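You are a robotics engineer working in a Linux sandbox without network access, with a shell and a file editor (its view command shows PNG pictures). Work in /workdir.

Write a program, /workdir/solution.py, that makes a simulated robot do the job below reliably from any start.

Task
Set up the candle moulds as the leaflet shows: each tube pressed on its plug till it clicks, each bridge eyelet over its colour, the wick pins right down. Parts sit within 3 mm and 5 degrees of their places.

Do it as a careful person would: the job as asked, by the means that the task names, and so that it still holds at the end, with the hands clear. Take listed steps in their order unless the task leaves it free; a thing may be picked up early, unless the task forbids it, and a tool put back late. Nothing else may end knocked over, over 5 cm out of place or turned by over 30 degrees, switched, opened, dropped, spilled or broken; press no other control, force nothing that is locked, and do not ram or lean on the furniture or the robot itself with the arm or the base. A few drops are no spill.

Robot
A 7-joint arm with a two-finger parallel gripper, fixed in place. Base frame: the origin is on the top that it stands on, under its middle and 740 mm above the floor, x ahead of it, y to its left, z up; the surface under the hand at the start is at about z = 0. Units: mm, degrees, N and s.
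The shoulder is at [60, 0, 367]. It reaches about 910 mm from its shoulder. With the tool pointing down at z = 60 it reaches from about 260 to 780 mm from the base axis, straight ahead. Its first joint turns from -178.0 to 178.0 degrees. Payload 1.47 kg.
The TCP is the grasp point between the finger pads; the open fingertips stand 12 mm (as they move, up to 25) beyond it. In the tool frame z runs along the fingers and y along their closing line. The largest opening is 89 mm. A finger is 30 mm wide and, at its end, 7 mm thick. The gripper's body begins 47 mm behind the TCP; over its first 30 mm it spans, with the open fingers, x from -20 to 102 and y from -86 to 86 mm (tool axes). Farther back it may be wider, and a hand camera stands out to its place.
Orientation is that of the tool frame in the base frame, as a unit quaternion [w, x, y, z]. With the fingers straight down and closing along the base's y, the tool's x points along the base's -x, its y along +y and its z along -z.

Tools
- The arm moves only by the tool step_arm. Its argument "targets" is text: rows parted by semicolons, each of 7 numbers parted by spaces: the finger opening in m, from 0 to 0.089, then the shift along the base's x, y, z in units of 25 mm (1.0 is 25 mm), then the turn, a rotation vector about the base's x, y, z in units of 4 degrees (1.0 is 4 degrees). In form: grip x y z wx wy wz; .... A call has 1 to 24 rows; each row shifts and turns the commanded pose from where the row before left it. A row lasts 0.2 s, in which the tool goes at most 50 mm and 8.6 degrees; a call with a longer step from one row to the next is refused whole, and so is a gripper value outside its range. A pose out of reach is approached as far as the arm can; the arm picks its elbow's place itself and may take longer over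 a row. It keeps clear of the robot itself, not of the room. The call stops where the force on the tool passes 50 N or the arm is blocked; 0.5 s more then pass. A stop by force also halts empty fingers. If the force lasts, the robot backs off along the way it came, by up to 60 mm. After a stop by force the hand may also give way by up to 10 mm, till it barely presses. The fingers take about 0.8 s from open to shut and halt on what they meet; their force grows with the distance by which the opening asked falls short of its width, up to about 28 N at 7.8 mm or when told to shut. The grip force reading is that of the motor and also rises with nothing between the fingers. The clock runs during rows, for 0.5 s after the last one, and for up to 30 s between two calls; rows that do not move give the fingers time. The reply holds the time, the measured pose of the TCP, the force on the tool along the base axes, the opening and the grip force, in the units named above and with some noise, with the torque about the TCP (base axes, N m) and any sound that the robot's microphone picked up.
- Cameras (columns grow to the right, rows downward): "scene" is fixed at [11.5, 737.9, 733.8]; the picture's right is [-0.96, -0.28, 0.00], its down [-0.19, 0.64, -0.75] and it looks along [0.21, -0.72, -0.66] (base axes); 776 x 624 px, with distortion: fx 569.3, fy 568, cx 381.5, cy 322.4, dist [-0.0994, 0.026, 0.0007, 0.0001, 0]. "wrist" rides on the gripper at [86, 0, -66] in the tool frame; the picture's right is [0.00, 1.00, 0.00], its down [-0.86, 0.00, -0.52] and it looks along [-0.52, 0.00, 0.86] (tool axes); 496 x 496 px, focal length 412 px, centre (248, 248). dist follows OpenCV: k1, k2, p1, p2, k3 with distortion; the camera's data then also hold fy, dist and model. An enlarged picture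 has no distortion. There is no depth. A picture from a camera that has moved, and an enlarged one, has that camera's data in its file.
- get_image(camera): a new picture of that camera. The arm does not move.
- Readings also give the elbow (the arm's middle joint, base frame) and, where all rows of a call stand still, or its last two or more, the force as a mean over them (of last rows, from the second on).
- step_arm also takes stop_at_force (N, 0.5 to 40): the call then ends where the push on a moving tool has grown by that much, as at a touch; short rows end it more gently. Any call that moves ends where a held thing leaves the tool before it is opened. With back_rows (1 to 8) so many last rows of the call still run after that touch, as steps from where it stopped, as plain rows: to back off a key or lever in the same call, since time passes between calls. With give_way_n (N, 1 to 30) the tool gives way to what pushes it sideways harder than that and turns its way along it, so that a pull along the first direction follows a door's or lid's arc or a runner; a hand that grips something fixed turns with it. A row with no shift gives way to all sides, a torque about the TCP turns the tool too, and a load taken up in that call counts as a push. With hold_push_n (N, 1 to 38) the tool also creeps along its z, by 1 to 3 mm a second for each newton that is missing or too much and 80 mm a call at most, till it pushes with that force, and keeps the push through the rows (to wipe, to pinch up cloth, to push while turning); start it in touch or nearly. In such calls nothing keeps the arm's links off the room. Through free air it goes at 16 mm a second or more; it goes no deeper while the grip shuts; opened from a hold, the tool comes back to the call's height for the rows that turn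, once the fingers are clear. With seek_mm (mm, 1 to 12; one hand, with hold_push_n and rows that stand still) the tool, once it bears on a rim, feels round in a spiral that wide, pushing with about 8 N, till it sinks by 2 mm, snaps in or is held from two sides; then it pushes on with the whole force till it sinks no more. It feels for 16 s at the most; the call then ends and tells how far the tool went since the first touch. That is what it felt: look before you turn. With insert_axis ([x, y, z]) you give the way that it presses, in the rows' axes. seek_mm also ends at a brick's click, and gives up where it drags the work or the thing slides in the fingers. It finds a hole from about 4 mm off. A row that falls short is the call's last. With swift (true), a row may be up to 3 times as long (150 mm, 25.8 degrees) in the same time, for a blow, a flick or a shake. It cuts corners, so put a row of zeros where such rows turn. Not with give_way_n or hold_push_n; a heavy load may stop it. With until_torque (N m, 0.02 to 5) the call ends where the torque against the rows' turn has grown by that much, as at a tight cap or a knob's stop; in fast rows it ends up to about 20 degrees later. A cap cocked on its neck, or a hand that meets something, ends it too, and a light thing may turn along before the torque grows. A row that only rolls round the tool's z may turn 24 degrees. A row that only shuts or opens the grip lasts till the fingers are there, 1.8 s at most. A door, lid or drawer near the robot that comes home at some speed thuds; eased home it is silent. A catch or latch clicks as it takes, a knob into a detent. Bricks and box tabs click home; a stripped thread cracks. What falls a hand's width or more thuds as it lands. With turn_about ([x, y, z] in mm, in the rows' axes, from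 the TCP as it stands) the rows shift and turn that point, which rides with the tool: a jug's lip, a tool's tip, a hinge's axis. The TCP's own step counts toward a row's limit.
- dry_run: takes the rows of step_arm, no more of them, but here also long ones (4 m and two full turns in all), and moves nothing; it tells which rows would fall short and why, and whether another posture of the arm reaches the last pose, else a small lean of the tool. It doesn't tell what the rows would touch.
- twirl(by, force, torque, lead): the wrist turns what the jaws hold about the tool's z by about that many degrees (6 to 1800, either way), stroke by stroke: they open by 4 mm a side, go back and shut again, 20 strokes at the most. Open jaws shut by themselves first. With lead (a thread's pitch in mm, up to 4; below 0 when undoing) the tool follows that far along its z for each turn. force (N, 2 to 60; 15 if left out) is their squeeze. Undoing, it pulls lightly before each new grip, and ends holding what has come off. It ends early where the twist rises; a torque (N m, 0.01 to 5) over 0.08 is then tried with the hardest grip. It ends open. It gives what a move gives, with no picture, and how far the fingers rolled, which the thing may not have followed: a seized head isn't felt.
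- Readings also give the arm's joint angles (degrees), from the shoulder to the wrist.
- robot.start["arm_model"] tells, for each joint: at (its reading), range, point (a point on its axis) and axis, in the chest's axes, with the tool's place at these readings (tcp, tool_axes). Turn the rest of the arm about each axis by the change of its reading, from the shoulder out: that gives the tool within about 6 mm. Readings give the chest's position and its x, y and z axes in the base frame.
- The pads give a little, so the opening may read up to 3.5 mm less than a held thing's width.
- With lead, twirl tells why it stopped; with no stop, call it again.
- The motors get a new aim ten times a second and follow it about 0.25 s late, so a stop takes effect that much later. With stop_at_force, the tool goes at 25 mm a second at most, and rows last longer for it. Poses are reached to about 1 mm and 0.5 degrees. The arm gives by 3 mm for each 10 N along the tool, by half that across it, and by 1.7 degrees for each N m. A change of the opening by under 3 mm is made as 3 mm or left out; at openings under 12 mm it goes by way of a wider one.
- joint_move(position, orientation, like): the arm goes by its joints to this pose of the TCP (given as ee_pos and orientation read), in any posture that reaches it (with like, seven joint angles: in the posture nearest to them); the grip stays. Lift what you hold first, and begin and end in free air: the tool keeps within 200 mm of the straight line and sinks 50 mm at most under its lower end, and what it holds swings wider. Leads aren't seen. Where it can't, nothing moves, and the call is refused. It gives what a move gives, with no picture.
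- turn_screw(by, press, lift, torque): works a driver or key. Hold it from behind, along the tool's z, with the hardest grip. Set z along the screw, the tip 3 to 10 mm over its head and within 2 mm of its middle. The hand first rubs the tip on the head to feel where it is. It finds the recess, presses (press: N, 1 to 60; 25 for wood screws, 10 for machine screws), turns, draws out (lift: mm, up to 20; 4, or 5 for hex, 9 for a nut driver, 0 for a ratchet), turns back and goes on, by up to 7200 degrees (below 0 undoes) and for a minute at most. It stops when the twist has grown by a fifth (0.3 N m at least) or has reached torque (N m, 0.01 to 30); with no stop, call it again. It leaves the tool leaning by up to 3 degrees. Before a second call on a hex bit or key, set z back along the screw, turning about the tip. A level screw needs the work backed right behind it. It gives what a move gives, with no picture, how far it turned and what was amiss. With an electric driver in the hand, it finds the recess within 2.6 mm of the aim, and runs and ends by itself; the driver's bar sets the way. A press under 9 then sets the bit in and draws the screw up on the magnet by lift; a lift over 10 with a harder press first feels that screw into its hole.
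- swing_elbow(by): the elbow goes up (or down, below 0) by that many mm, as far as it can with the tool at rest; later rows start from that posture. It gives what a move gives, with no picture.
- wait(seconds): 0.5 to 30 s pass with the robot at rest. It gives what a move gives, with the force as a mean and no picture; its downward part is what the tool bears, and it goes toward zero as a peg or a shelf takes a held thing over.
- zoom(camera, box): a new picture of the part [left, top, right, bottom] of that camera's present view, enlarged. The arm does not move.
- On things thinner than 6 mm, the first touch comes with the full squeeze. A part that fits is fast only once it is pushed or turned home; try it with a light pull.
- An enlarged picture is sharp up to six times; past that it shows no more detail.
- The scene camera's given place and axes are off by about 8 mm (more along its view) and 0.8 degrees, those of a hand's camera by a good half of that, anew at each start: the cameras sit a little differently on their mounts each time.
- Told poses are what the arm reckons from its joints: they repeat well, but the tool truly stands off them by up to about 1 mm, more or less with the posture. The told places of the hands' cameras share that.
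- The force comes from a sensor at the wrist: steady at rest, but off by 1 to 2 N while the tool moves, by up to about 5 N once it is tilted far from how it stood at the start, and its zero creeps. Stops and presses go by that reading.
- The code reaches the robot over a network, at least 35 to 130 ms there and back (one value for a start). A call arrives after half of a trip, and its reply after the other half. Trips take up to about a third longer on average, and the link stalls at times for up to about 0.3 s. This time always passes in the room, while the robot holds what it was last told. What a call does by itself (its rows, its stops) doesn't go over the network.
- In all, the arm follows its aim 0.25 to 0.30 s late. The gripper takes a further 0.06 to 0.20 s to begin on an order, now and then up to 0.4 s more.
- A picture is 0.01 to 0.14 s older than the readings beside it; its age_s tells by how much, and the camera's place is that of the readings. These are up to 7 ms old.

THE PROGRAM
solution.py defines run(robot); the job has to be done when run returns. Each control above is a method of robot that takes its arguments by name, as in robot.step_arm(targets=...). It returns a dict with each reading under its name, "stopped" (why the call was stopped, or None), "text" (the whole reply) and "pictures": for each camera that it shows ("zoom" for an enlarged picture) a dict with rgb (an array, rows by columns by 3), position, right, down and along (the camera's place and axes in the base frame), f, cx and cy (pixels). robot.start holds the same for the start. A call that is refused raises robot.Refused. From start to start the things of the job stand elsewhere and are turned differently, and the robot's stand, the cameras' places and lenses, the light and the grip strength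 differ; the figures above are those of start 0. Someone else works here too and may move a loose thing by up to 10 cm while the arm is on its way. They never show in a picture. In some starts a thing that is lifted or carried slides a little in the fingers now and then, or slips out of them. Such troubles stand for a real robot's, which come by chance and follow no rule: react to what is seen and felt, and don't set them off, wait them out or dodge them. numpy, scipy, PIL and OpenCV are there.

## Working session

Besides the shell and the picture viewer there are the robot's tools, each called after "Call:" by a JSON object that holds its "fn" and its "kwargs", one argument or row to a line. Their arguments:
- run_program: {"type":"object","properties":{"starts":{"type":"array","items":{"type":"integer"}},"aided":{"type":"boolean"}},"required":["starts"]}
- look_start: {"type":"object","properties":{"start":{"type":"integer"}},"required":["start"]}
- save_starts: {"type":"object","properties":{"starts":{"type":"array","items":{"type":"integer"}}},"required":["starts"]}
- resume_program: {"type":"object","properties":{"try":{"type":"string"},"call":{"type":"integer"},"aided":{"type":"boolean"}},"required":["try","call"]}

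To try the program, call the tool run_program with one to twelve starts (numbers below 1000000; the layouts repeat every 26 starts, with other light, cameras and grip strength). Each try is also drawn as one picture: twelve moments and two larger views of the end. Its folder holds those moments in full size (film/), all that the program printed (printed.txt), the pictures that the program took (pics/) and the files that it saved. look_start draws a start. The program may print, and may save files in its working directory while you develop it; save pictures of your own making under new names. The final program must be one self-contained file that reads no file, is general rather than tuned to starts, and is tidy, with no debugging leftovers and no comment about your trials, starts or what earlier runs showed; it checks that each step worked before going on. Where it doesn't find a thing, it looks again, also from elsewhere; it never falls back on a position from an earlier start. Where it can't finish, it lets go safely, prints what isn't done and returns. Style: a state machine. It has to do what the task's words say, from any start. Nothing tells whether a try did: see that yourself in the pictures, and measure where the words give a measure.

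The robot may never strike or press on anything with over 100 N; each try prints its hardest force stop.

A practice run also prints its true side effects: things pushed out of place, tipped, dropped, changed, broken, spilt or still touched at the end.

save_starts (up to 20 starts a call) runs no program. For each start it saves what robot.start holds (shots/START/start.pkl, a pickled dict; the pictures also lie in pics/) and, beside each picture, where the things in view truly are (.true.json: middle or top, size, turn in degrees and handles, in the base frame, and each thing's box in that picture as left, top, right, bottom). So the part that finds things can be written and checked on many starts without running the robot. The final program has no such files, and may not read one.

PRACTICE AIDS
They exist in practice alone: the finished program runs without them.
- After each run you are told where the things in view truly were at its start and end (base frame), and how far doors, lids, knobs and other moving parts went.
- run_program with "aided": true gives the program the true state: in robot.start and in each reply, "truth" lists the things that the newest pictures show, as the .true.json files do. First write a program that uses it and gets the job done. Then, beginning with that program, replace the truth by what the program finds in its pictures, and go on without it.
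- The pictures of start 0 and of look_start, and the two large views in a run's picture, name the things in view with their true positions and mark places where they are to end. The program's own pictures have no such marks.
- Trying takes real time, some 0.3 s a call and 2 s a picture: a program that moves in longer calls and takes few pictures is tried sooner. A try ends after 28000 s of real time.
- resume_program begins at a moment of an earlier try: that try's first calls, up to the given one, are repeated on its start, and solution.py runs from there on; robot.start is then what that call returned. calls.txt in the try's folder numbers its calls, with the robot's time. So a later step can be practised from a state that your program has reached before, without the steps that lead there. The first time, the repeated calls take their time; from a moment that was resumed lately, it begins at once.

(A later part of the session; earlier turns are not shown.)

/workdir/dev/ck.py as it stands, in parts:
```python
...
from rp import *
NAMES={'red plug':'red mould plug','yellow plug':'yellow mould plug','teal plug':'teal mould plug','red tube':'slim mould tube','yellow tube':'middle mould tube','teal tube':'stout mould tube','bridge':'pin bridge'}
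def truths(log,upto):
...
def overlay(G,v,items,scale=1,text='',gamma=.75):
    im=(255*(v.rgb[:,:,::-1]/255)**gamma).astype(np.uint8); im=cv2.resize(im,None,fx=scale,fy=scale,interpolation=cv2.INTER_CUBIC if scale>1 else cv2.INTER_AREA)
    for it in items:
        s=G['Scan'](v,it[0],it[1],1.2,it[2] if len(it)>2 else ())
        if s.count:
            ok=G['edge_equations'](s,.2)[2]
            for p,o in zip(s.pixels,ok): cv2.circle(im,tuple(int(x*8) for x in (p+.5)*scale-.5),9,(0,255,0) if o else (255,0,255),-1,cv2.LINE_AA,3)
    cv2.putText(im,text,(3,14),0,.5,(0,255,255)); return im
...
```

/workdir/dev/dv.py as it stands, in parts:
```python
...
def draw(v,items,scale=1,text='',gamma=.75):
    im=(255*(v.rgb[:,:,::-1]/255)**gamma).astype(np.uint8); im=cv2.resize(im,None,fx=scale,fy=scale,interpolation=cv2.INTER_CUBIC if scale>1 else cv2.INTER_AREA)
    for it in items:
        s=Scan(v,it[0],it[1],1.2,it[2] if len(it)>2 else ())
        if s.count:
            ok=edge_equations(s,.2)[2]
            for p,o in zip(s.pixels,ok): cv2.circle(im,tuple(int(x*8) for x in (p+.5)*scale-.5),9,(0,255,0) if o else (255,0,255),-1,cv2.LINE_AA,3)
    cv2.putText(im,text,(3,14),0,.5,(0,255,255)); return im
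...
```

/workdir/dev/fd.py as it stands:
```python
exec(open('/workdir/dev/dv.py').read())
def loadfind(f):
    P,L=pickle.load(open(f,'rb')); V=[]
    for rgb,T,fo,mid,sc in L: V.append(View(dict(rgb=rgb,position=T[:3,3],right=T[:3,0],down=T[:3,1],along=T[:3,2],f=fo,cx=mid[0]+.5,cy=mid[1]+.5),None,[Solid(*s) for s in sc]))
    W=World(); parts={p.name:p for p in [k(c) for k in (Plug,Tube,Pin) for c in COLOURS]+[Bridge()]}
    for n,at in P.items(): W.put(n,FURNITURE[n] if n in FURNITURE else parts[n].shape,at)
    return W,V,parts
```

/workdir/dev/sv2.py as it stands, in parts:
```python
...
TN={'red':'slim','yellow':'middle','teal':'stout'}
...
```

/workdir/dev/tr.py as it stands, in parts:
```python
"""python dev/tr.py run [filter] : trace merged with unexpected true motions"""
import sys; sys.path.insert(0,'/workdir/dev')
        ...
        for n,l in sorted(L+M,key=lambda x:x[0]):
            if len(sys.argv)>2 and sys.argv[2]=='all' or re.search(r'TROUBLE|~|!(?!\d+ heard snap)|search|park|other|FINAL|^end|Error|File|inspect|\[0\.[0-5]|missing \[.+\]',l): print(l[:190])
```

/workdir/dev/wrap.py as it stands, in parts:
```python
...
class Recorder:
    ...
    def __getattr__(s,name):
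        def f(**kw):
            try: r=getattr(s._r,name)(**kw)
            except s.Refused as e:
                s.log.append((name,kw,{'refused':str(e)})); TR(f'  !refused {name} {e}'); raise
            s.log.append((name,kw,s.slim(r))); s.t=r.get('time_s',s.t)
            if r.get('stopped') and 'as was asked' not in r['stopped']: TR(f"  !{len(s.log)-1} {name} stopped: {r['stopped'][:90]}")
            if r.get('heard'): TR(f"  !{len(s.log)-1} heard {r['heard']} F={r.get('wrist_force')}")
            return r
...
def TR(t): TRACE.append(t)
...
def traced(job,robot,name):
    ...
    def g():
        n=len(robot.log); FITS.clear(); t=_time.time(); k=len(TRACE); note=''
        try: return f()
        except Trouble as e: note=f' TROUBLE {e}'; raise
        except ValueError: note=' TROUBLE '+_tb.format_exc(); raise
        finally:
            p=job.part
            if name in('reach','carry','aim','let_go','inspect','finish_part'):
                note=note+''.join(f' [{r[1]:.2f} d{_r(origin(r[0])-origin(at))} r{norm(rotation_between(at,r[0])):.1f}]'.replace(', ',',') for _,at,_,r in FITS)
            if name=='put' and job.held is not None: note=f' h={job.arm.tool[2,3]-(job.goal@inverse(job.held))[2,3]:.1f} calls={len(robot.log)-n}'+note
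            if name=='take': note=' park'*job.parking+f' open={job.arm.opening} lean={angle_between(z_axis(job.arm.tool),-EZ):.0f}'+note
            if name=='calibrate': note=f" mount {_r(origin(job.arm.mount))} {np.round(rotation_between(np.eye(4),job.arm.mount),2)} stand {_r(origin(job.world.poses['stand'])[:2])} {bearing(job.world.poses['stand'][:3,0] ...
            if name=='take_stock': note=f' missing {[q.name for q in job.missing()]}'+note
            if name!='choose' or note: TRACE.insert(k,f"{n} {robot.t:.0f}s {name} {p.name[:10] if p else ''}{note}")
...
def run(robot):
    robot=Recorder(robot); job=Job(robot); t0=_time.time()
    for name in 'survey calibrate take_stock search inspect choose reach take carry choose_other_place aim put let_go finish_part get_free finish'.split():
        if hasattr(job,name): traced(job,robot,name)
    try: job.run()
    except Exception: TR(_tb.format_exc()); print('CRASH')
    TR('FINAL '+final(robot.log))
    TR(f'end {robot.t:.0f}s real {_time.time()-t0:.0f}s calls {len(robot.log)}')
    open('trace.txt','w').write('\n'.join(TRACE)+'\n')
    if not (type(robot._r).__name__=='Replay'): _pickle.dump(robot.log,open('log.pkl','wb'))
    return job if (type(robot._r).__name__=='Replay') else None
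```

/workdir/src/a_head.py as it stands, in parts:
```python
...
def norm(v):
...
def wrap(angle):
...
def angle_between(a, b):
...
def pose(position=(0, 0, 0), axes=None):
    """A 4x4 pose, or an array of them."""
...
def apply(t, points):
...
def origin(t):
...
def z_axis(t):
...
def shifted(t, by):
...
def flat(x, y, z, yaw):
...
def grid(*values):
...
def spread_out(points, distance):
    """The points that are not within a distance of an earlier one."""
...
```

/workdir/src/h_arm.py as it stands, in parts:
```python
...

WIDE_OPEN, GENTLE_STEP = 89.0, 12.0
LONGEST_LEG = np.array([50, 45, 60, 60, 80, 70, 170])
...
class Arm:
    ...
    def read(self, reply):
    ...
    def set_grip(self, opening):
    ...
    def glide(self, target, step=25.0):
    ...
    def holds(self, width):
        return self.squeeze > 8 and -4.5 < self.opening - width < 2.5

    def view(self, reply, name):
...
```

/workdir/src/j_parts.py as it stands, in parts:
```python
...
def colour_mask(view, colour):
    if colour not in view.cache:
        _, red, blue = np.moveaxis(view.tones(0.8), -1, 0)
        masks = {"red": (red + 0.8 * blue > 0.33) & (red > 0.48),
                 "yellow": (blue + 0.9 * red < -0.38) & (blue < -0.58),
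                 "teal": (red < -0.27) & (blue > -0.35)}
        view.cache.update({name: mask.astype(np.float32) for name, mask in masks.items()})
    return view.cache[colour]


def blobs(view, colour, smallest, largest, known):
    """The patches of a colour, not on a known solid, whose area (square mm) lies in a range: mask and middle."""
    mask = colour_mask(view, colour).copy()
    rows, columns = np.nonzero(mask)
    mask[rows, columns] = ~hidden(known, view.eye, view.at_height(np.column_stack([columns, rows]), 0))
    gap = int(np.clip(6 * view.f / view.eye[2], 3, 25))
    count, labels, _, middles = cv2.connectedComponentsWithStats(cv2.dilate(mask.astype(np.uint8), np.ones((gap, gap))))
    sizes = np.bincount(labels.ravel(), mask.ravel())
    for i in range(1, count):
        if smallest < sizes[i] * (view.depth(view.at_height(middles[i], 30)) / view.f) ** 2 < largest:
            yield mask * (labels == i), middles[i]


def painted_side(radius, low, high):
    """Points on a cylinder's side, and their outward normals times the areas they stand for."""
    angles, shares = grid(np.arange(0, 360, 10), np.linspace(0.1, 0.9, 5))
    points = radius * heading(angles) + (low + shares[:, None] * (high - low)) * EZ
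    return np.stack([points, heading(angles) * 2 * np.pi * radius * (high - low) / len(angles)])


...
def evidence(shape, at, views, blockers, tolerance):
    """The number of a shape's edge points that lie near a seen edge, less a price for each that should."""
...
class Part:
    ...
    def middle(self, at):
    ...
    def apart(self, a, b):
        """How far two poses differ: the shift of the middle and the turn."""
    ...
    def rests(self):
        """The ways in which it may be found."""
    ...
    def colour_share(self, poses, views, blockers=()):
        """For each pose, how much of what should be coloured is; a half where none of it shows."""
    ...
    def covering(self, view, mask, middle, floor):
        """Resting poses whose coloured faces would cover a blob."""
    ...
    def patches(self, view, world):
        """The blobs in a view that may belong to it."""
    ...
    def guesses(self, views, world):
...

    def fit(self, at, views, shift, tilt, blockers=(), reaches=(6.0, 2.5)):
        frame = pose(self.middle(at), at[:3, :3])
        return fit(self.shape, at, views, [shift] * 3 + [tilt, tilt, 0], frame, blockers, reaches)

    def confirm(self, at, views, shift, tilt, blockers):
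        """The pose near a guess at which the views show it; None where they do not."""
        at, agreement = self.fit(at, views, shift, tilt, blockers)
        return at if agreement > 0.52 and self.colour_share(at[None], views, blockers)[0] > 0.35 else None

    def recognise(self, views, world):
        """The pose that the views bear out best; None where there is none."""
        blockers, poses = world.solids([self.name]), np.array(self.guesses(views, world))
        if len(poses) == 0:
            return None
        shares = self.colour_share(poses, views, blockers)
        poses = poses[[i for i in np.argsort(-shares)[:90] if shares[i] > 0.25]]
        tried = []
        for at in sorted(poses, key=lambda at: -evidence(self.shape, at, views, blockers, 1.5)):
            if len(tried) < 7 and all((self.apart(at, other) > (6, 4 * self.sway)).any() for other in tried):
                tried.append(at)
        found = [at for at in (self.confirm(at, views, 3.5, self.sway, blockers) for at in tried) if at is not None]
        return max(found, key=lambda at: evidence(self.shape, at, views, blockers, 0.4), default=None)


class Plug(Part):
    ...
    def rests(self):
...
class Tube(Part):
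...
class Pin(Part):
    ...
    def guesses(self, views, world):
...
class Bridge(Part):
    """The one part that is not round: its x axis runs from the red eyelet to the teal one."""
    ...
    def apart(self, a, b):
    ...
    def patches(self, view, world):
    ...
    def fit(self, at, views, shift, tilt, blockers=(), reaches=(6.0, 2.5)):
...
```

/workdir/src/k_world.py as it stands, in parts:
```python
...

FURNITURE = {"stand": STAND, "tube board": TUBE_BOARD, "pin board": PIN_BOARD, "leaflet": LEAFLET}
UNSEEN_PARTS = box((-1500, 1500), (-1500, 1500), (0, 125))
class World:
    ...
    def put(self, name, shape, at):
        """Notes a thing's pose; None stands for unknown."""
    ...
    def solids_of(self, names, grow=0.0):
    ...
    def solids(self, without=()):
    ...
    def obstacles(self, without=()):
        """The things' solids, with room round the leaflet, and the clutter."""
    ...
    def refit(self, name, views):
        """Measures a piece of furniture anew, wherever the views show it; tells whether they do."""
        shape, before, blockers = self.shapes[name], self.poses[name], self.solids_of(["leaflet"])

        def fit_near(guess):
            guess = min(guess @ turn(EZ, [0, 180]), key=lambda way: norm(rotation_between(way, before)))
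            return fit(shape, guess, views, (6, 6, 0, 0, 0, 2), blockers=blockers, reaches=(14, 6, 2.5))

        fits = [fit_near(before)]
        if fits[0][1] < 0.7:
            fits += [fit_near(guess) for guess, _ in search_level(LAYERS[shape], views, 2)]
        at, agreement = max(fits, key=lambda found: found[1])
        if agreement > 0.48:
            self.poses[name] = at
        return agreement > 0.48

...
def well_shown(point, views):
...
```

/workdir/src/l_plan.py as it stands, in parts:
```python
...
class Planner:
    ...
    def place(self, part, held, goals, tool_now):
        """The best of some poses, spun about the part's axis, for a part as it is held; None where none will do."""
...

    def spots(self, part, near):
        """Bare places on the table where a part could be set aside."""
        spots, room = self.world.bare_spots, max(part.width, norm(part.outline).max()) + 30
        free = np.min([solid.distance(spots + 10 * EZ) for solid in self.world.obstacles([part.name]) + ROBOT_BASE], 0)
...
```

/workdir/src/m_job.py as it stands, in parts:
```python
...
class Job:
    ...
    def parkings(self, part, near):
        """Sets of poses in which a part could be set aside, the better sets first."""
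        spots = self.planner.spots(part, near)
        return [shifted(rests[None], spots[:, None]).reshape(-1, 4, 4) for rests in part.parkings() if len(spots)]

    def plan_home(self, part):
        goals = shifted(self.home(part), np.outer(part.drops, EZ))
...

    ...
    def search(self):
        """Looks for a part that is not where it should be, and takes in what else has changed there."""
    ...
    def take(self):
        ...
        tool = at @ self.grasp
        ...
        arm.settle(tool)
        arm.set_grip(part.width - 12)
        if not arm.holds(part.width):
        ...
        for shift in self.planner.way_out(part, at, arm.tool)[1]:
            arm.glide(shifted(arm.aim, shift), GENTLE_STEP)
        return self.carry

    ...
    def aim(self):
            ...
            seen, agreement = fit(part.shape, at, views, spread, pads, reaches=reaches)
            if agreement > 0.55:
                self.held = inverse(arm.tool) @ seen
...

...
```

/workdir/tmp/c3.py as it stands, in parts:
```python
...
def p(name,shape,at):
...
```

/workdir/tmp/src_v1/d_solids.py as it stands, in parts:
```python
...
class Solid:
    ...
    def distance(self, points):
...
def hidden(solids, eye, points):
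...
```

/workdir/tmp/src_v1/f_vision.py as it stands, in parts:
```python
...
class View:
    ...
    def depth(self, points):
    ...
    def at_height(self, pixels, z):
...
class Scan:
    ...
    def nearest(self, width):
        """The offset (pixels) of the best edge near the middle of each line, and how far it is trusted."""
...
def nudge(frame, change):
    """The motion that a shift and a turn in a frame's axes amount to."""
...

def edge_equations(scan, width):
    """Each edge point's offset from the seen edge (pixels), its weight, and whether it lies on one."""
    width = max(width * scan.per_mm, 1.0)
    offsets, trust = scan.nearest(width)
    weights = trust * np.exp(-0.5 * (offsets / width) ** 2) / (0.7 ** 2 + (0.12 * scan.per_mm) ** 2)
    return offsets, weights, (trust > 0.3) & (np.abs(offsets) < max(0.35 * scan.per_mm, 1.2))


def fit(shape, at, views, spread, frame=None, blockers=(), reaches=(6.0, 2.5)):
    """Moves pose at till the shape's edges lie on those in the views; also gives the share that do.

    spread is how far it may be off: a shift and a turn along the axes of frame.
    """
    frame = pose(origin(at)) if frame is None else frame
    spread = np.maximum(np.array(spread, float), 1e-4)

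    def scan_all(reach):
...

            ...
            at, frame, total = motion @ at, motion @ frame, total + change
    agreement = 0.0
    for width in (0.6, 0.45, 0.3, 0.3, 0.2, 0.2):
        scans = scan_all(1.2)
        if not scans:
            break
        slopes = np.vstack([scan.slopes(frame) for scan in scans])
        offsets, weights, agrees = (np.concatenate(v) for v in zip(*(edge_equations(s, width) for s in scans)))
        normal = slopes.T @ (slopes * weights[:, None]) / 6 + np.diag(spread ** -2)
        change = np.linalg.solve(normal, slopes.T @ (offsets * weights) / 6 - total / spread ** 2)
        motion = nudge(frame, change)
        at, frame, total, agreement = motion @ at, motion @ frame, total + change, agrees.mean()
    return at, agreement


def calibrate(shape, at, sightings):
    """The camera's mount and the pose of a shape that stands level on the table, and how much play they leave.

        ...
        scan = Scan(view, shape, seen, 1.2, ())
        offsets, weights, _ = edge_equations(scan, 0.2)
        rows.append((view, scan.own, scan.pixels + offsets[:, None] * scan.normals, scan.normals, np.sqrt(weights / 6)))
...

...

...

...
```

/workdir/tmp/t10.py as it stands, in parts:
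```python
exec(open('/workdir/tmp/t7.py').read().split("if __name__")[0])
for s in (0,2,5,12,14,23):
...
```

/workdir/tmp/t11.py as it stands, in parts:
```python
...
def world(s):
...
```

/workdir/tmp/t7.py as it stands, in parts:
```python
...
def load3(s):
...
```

```bash
cd /workdir && cat > dev/ed.py <<'E'
def sub(f,a,b):
    f='/workdir/'+f; s=open(f).read(); assert s.count(a)==1,(f,a,s.count(a)); open(f,'w').write(s.replace(a,b))
def between(f,a,b,new):
    f='/workdir/'+f; s=open(f).read(); i=s.index(a); j=s.index(b,i) if b else len(s); open(f,'w').write(s[:i]+new+s[j:])
E
python - <<'E'
exec(open('/workdir/dev/ed.py').read())
sub('src/k_world.py','''        shape, before, blockers = self.shapes[name], self.poses[name], self.solids_of(["leaflet"])''','''        shape, before, blockers = self.shapes[name], self.poses[name], self.solids([name])''')
sub('src/k_world.py','''max(fits, key=lambda found: found[1])''','''max(fits, key=lambda found: evidence(shape, found[0], views, blockers, 0.5))''')
sub('src/f_vision.py','''total + change, agrees.mean()''','''total + change, agrees.sum() / (len(agrees) + 4)''')
sub('src/j_parts.py','''    if colour not in view.cache:''','''    """One where a pixel has a colour, and a half where it might, as teal is dulled by the glow of the wood."""
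    if colour not in view.cache:''')
sub('src/j_parts.py','''"teal": (red < -0.27) & (blue > -0.35)}''','''"teal": (0.5 * (red < -0.13) + 0.5 * (red < -0.27)) * (blue > -0.35)}''')
between('src/j_parts.py','    mask = colour_mask(view, colour).copy()','def painted_side','''    shades = colour_mask(view, colour).copy()
    rows, columns = np.nonzero(shades)
    shades[rows, columns] *= ~hidden(known, view.eye, view.at_height(np.column_stack([columns, rows]), 0))
    gap = int(np.clip(6 * view.f / view.eye[2], 3, 25))
    for level in np.unique(shades[shades > 0]):
        mask = (shades >= level).astype(np.uint8)
        count, labels, _, middles = cv2.connectedComponentsWithStats(cv2.dilate(mask, np.ones((gap, gap))))
        sizes = np.bincount(labels.ravel(), mask.ravel())
        for i in range(1, count):
            if smallest < sizes[i] * (view.depth(view.at_height(middles[i], 30)) / view.f) ** 2 < largest:
                yield (mask * (labels == i)).astype(np.float32), middles[i]


''')
between('src/j_parts.py','        at, agreement = self.fit(at, views, shift, tilt, blockers)','    def recognise','''        fits = [self.fit(at, views, shift, tilt, blockers)]
        if fits[0][1] < 0.8:
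            fits.append(self.fit(at, views, shift + 2.5, 1.5 * tilt, blockers, (12, 6, 2.5)))
        at, agreement = max(fits, key=lambda found: found[1])
        coloured = self.colour_share(at[None], views, blockers)[0]
        return at if (agreement > 0.55 and coloured > 0.35) or (agreement > 0.8 and coloured > 0.1) else None

''')
sub('src/j_parts.py','np.argsort(-shares)[:90] if shares[i] > 0.25','np.argsort(-shares)[:140] if shares[i] > 0.2')
sub('src/m_job.py','arm.set_grip(part.width - 12)','arm.set_grip(part.width - 4.5)')
sub('src/m_job.py','arm.glide(shifted(arm.aim, shift), GENTLE_STEP)\n        return self.carry','arm.glide(shifted(arm.aim, shift), LIFT_STEP)\n        return self.carry')
sub('src/h_arm.py','WIDE_OPEN, GENTLE_STEP = 89.0, 12.0','WIDE_OPEN, GENTLE_STEP, LIFT_STEP = 89.0, 12.0, 2.5')
sub('src/h_arm.py','self.squeeze > 8 and','self.squeeze > 4 and')
between('src/l_plan.py','    def spots(',None,'''    def spots(self, part, room, near):
        """A few bare places on the table with some room round them."""
        spots = self.world.bare_spots
        free = np.min([solid.distance(spots + 10 * EZ) for solid in self.world.obstacles([part.name]) + ROBOT_BASE], 0)
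        costs = np.abs(norm(spots - SHOULDER * EX) - 400) / 2 + norm(spots - near) / 2 - free.clip(0, room + 60)
        return spread_out(spots[[i for i in np.argsort(costs) if free[i] > room][:80]], 70)[:3]
''')
between('src/m_job.py','        spots = self.planner.spots(part, near)','    def plan_home','''        for rests in part.parkings():
            spots = self.planner.spots(part, norm(apply(rests, part.outline)[..., :2]).max() + 20, near)
            if spots:
                yield shifted(rests[None], np.array(spots)[:, None]).reshape(-1, 4, 4)

''')
E
cat > tmp/c4.py <<'E'
exec(open('/workdir/dev/fd.py').read())
W,V,parts=loadfind('tmp/find_90.pkl'); W.poses['tube board']=flat(247,252,0,91); print(W.refit('tube board',V),origin(W.poses['tube board']))
for n in list(parts)[:6]:
    t=time.time(); a=parts[n].recognise(V,W); W.put(n,parts[n].shape,a); print(n,a is not None and parts[n].middle(a),round(time.time()-t,1))
for f in (307,366,628):
    W,V,parts=loadfind(f'tmp/find_{f}.pkl'); p=parts['teal tube']; a=p.recognise(V,W); print(a is not None and (p.middle(a),z_axis(a)))
E
python tmp/c4.py; cat tmp/t7.py | head -30
```

```text
True [245.15 249.83  -0.  ]
red plug [180.8  173.96  18.97] 6.0
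yellow plug [240.26 204.73  19.32] 6.8
teal plug [315.38 204.53  19.22] 8.0
red tube [147.96 316.83  23.3 ] 5.0
yellow tube [224.08 288.92  27.47] 5.2
teal tube [355.38 288.76  31.7 ] 6.2
False
False
(array([-29.78, 389.68,  34.11]), array([-0.,  0.,  1.]))
exec(open('/workdir/dev/sv2.py').read())
def load3(s):
    D,tr=load2(s); M,S=np.load(f'tmp/cal{s}.npy')
    for k in ('tube board','stand','pin board'):
        for g in D[k]:
            for v in g: v.remount(M)
        D[k]=[g[0].sharpened(g[1:]) for g in D[k]]
    W=World(); W.put('stand',STAND,S); W.put('leaflet',LEAFLET,D['F']['leaflet']); W.put('tube board',TUBE_BOARD,D['F']['tube board']); W.put('pin board',PIN_BOARD,D['F']['pin board'])
    W.clutter=[Solid(f,h,False) for f,h in D['clutter'][:-1]]
    return D,tr,W
if __name__=='__main__':
  for s in map(int,sys.argv[1:]):
    t0=time.time(); D,tr,W=load3(s); o='%2d'%s
    for n in ('tube board','pin board'):
        at,a=fit(W.shapes[n],W.poses[n],D[n],(6,6,0,0,0,2),reaches=(14,6,2.5)); W.poses[n]=at
        o+=' %.2f'%a+(' %.1f'%norm(origin(at)[:2]-tr[n]['centre'][:2]) if n in tr else '')
    best=None
    for B in (W.poses['pin board'],W.poses['pin board']@turn(EZ,180)):
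        r=[]
        for c,(x,y) in zip(COLOURS,HOLDERS):
            p=Pin(c); at=p.confirm(B@pose((x,y,BOARD_TOP)),D['pin board'],1.5,2,[PIN_BOARD.solids[i].placed(B) for i in (1,2,3)]); r.append((p,at)); o+=' %s'%(p.debug,)
        if best is None or sum(a is not None for _,a in r)>sum(a is not None for _,a in best[1]): best=(B,r)
    W.poses['pin board']=best[0]
    for p,at in best[1]:
        if at is not None: W.put(p.name,PIN,at); o+=' %.1f'%min(norm(p.middle(at)-t['centre']) for n,t in tr.items() if n.startswith('pin') and t['name']=='wick pin')
    o+='\n  '
    for p,nm,k in [(Bridge(),'pin bridge','pin board')]+[(Plug(c),c+' mould plug','tube board') for c in COLOURS]+[(Tube(c),TN[c]+' mould tube','tube board') for c in COLOURS]:
        t=tr.get(nm); at=p.recognise(D[k],W)
        if at is None: o+=' | NONE'; continue
        W.put(p.name,p.shape,at); p.confirm(at,D[k],1,1,W.solids([p.name]))
```

```bash
cd /workdir && cat > tmp/c4.py <<'E'
exec(open('/workdir/dev/fd.py').read())
for f in (307,366):
    W,V,parts=loadfind(f'tmp/find_{f}.pkl'); p=parts['teal tube']; bl=W.solids([p.name]); T=pose((-29.5,389.5,0))
    for v in V: print([(v.at_height(mid,57).round().tolist()[:2],int(m.sum()),len(p.covering(v,m,mid,0))) for m,mid in p.patches(v,W)])
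    at,a=p.fit(T,V,2,3,bl); print('true',round(a,2),[round(p.fit(at,[v],.3,.3,bl)[1],2) for v in V],p.colour_share(at[None],V,bl),evidence(p.shape,T,V,bl,1.5))
    P=np.array(p.guesses(V,W)); sh=p.colour_share(P,V,bl); e=norm(p.middle(P)-p.middle(T))+angle_between(z_axis(P),EZ); ev=np.array([evidence(p.shape,a,V,bl,1.5) for a in P])
    print(len(P),[(e[i].round(),sh[i].round(2),int((sh>sh[i]).sum()),ev[i].round(),int((ev>ev[i]).sum())) for i in np.argsort(e)[:2]])
E
python tmp/c4.py | sed 's/np.float64//g'
```

```text
[([-29.0, 409.0], 824, 2)]
[([-7.0, 388.0], 1150, 2), ([-6.0, 387.0], 763, 5)]
[]
true 0.64 [(0.85), (0.83), (0.79)] [0.32] 349.37529774177506
9 [((3.0), (0.3), 0, (267.0), 0), ((4.0), (0.23), 2, (175.0), 1)]
[([-23.0, 409.0], 921, 2)]
[([-8.0, 381.0], 1069, 2), ([-7.0, 382.0], 668, 1)]
[([-50.0, 394.0], 442, 1)]
true 0.63 [(0.81), (0.84), (0.86)] [0.27] 369.36781268226036
6 [((3.0), (0.26), 0, (289.0), 0), ((4.0), (0.22), 1, (188.0), 1)]
```

```bash
cd /workdir && python - <<'E'
exec(open('/workdir/dev/ed.py').read())
sub('src/j_parts.py','(0.5 * (red < -0.13) + 0.5 * (red < -0.27))','(0.75 * (red < -0.13) + 0.25 * (red < -0.27))')
sub('src/j_parts.py','and a half where it might','and less where it might')
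between('src/f_vision.py','def edge_equations','def fit(','''def edge_equations(scan, width):
    """Each edge point's offset from the seen edge (pixels), and its weight."""
    width = max(width * scan.per_mm, 1.0)
    offsets, trust = scan.nearest(width)
    return offsets, trust * np.exp(-0.5 * (offsets / width) ** 2) / (0.7 ** 2 + (0.12 * scan.per_mm) ** 2)


def agreeing(scan):
    """How many edge points lie on a seen edge, given that the camera may be a little off its place."""
    offsets, trust = scan.nearest(max(0.4 * scan.per_mm, 1.5))
    shifts = np.column_stack(grid(*[np.linspace(-0.6, 0.6, 5)] * 2)) * scan.per_mm
    near = np.abs(offsets - shifts @ scan.normals.T) < max(0.35 * scan.per_mm, 1.2)
    return (near & (trust > 0.3)).sum(1).max()


''')
between('src/f_vision.py','    agreement = 0.0\n','def calibrate','''    for width in (0.6, 0.45, 0.3, 0.3, 0.2, 0.2):
        scans = scan_all(1.2)
        if not scans:
            break
        slopes = np.vstack([scan.slopes(frame) for scan in scans])
        offsets, weights = np.hstack([edge_equations(scan, width) for scan in scans])
        normal = slopes.T @ (slopes * weights[:, None]) / 6 + np.diag(spread ** -2)
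        change = np.linalg.solve(normal, slopes.T @ (offsets * weights) / 6 - total / spread ** 2)
        motion = nudge(frame, change)
        at, frame, total = motion @ at, motion @ frame, total + change
    return at, sum(map(agreeing, scans)) / (sum(scan.count for scan in scans) + 4)


''')
sub('src/f_vision.py','offsets, weights, _ = edge_equations','offsets, weights = edge_equations')
sub('dev/dv.py',"ok=edge_equations(s,.2)[2]","ok=edge_equations(s,.2)[1]>.1")
sub('dev/ck.py',"ok=G['edge_equations'](s,.2)[2]","ok=G['edge_equations'](s,.2)[1]>.1")
E
cat > tmp/t13.py <<'E'
exec(open('/workdir/tmp/t7.py').read().split("if __name__")[0])
_fit=fit; F=[]
def fit(*a,**k): r=_fit(*a,**k); F.append(r); return r
for s in map(int,sys.argv[1:]):
    t0=time.time(); D,tr,W=load3(s); o='%2d'%s
    for n in ('tube board','pin board'): F.clear(); W.refit(n,D[n]); o+=' %.2f'%F[0][1]
    for p,nm,k in [(Bridge(),'pin bridge','pin board')]+[(Plug(c),c+' mould plug','tube board') for c in COLOURS]+[(Tube(c),TN[c]+' mould tube','tube board') for c in COLOURS]:
        F.clear(); t=tr.get(nm); at=p.recognise(D[k],W)
        if at is None: o+=' | NONE %.2f'%max([a for _,a in F],default=0); continue
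        W.put(p.name,p.shape,at); good=[a for x,a in F if (p.apart(x,at)<(3,8)).all()]; bad=[a for x,a in F if not (p.apart(x,at)<(3,8)).all()]
        e=norm(p.middle(at)-t['centre']) if t else 0
        o+=' | %.0f/%.0f'%(100*max(good),100*max(bad,default=0))+(' ERR%.0f'%e if e>2 else '')+('' if well_shown(p.middle(at),D[k]) else ' notshown')
    print(o,round(time.time()-t0),flush=True)
E
export OMP_NUM_THREADS=1 OPENBLAS_NUM_THREADS=1; (python tmp/t13.py 0 2 3 5 10 12 > tmp/o1 2>&1 & python tmp/t13.py 13 14 16 21 23 25 > tmp/o2 2>&1; wait); cat tmp/o1 tmp/o2 | tail -20; python tmp/c4.py | grep true | sed 's/np.float64//g'
```

```text
 0 0.83 0.88 | 86/50 | 88/79 | 87/54 | 88/83 | 77/49 | 87/51 | 92/56 37
 2 0.86 0.87 | 85/54 | 83/86 | 84/59 | 85/77 | 86/59 | 84/39 | 85/43 35
 3 0.76 0.83 | 78/59 | 87/83 | 87/84 | 84/76 | 88/46 | 78/53 | 83/41 38
 5 0.75 0.68 | 70/50 | 75/55 | 79/51 | 82/77 | 69/40 | 71/44 | 76/36 48
10 0.83 0.91 | 84/56 | 78/44 | 86/76 | 85/74 | 85/53 | 86/41 | 87/42 36
12 0.77 0.87 | 70/53 | 74/51 | 74/73 | 79/74 | 75/42 | 79/50 | 83/39 36
13 0.84 0.82 | 81/60 | 78/61 | 87/49 | 88/82 | 83/53 | 88/89 | 89/48 33
14 0.76 0.89 | 77/50 | 77/52 | 86/79 | 89/84 | 77/45 | 78/51 | 88/38 41
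16 0.60 0.86 | 84/57 | 82/45 ERR3 | 79/76 | 78/71 ERR2 | 82/38 ERR3 | 73/44 | 87/59 ERR3 notshown 41
21 0.86 0.91 | 83/61 | 88/52 | 89/58 | 86/72 | 82/62 | 75/39 | 90/42 35
23 0.83 0.93 | 96/61 | 90/59 | 89/45 | 86/77 | 84/45 | 82/47 | 91/49 38
25 0.84 0.94 | 90/61 | 85/55 | 94/80 | 90/80 | 87/47 | 86/45 | 90/50 ERR3 notshown 33
true 0.77 [(0.85), (0.83), (0.79)] [0.39] 349.37529774177506
true 0.76 [(0.81), (0.84), (0.85)] [0.35] 369.36781268226036
```

```bash
cd /workdir && python - <<'E'
exec(open('/workdir/dev/ed.py').read())
sub('src/j_parts.py','(agreement > 0.55 and coloured > 0.35) or (agreement > 0.8 and coloured > 0.1)','(agreement > 0.58 and coloured > 0.3) or (agreement > 0.73 and coloured > 0.1)')
sub('src/m_job.py','if agreement > 0.55:','if agreement > 0.58:')
sub('src/k_world.py','fits[0][1] < 0.7:','fits[0][1] < 0.72:')
sub('dev/wrap.py',"        n=len(robot.log); FITS.clear()","        if robot.t>1900 and name!='finish': TR('CUT'); return None\n        n=len(robot.log); FITS.clear()")
sub('dev/wrap.py',"TR(f'  !refused {name} {e}'); raise","TRACE[-1:]==[f'  !refused {name} {e}'] or TR(f'  !refused {name} {e}'); raise")
sub('dev/wrap.py',"    robot=Recorder(robot); job","    import builtins; globals()['print']=lambda m,*a: None if str(m).startswith('Setback') else builtins.print(m,*a)\n    robot=Recorder(robot); job")
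sub('dev/tr.py',r"!(?!\d+ heard snap)",r"!(?!\d+ heard snap F)(?!\d+ heard snap$)")
sub('dev/tr.py',r"|\[0\.[0-5]|",r"|(?<!\]) \[0\.[0-6]\d d|")
sub('dev/tr.py',"re.search(r'TROUBLE|~|!","re.search(r'TROUBLE|~|^ *!")
E
grep -n "re.search(r'TROUBLE" dev/tr.py | cut -c1-260; python dev/build.py dev/wrap.py; python dev/tr.py 026_start3 | head -5 | cut -c1-120; export OMP_NUM_THREADS=1; timeout 500 python dev/sim.py 5 | cut -c1-300
```

```text
27:            if len(sys.argv)>2 and sys.argv[2]=='all' or re.search(r'TROUBLE|~|^ *!(?!\d+ heard snap F)(?!\d+ heard snap$)|search|park|other|FINAL|^end|Error|File|inspect|(?<!\]) \[0\.[0-6]\d d|missing \[.+\]',l): print(l[:190])
2196 lines
== 026_start3
    ~108 slim mould t [571, 294, 24]->[573, 291, 24] tilt 90 hand 72 (107)
593 841s inspect pin for th TROUBLE the stand was not found [0.45 d[-0.1,0.7,0.0] r0.0] [0.43 d[0.8,-0.2,0.0] r0.3] [0.2
621 868s inspect pin for th TROUBLE the stand was not found [0.42 d[0.2,0.3,0.0] r0.0] [0.42 d[1.1,-0.5,0.0] r0.2] [0.21
647 895s inspect pin for th TROUBLE the stand was not found [0.43 d[0.1,0.3,0.0] r0.3] [0.43 d[1.0,-0.6,0.0] r0.5] [0.21Traceback (most recent call last):
  File "/workdir/dev/sim.py", line 84, in <module>
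    for n in map(int,sys.argv[1:]): simulate(n)
                                    ~~~~~~~~^^^
  File "/workdir/dev/sim.py", line 81, in simulate
    t=time.time(); J.run(); del G['print']
                   ~~~~~^^
  File "/workdir/src/m_job.py", line 30, in run
    state = state()
  File "/workdir/dev/sim.py", line 71, in g
    try: return f()
                ~^^
  File "/workdir/src/m_job.py", line 227, in take_stock
    self.world.refit("pin board", views)
    ~~~~~~~~~~~~~~~~^^^^^^^^^^^^^^^^^^^^
  File "/workdir/src/k_world.py", line 59, in refit
    at, agreement = max(fits, key=lambda found: evidence(shape, found[0], views, blockers, 0.5))
                    ~~~^^^^^^^^^^^^^^^^^^^^^^^^^^^^^^^^^^^^^^^^^^^^^^^^^^^^^^^^^^^^^^^^^^^^^^^^^
  File "/workdir/src/k_world.py", line 59, in <lambda>
    at, agreement = max(fits, key=lambda found: evidence(shape, found[0], views, blockers, 0.5))
                                                ~~~~~~~~^^^^^^^^^^^^^^^^^^^^^^^^^^^^^^^^^^^^^^^
  File "/workdir/src/j_parts.py", line 60, in evidence
    scan = Scan(view, shape, at, 4 * tolerance, blockers)
  File "/workdir/src/f_vision.py", line 97, in __init__
    shown = view.shows(apply(at, points), blockers, border=6)
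TypeError: simulate.<locals>.V.shows() got multiple values for argument 'border'
```

```bash
cd /workdir; ls; ls dev src; wc -l src/*.py
```

```text
dev
pics
runs
shots
solution.py
src
start0
tmp
dev:
ba.py
build.py
ck.py
dv.py
ed.py
fd.py
rec.py
rp.py
sim.py
sv.py
sv2.py
tr.py
wrap.py
xlib.py

src:
a_head.py
b_kin.py
c_body.py
d_solids.py
e_shapes.py
f_vision.py
g_space.py
h_arm.py
i_find.py
j_parts.py
k_world.py
l_plan.py
m_job.py
   133 src/a_head.py
    79 src/b_kin.py
    44 src/c_body.py
   116 src/d_solids.py
    69 src/e_shapes.py
   248 src/f_vision.py
   116 src/g_space.py
   140 src/h_arm.py
   137 src/i_find.py
   273 src/j_parts.py
   105 src/k_world.py
   115 src/l_plan.py
   547 src/m_job.py
  2122 total
```

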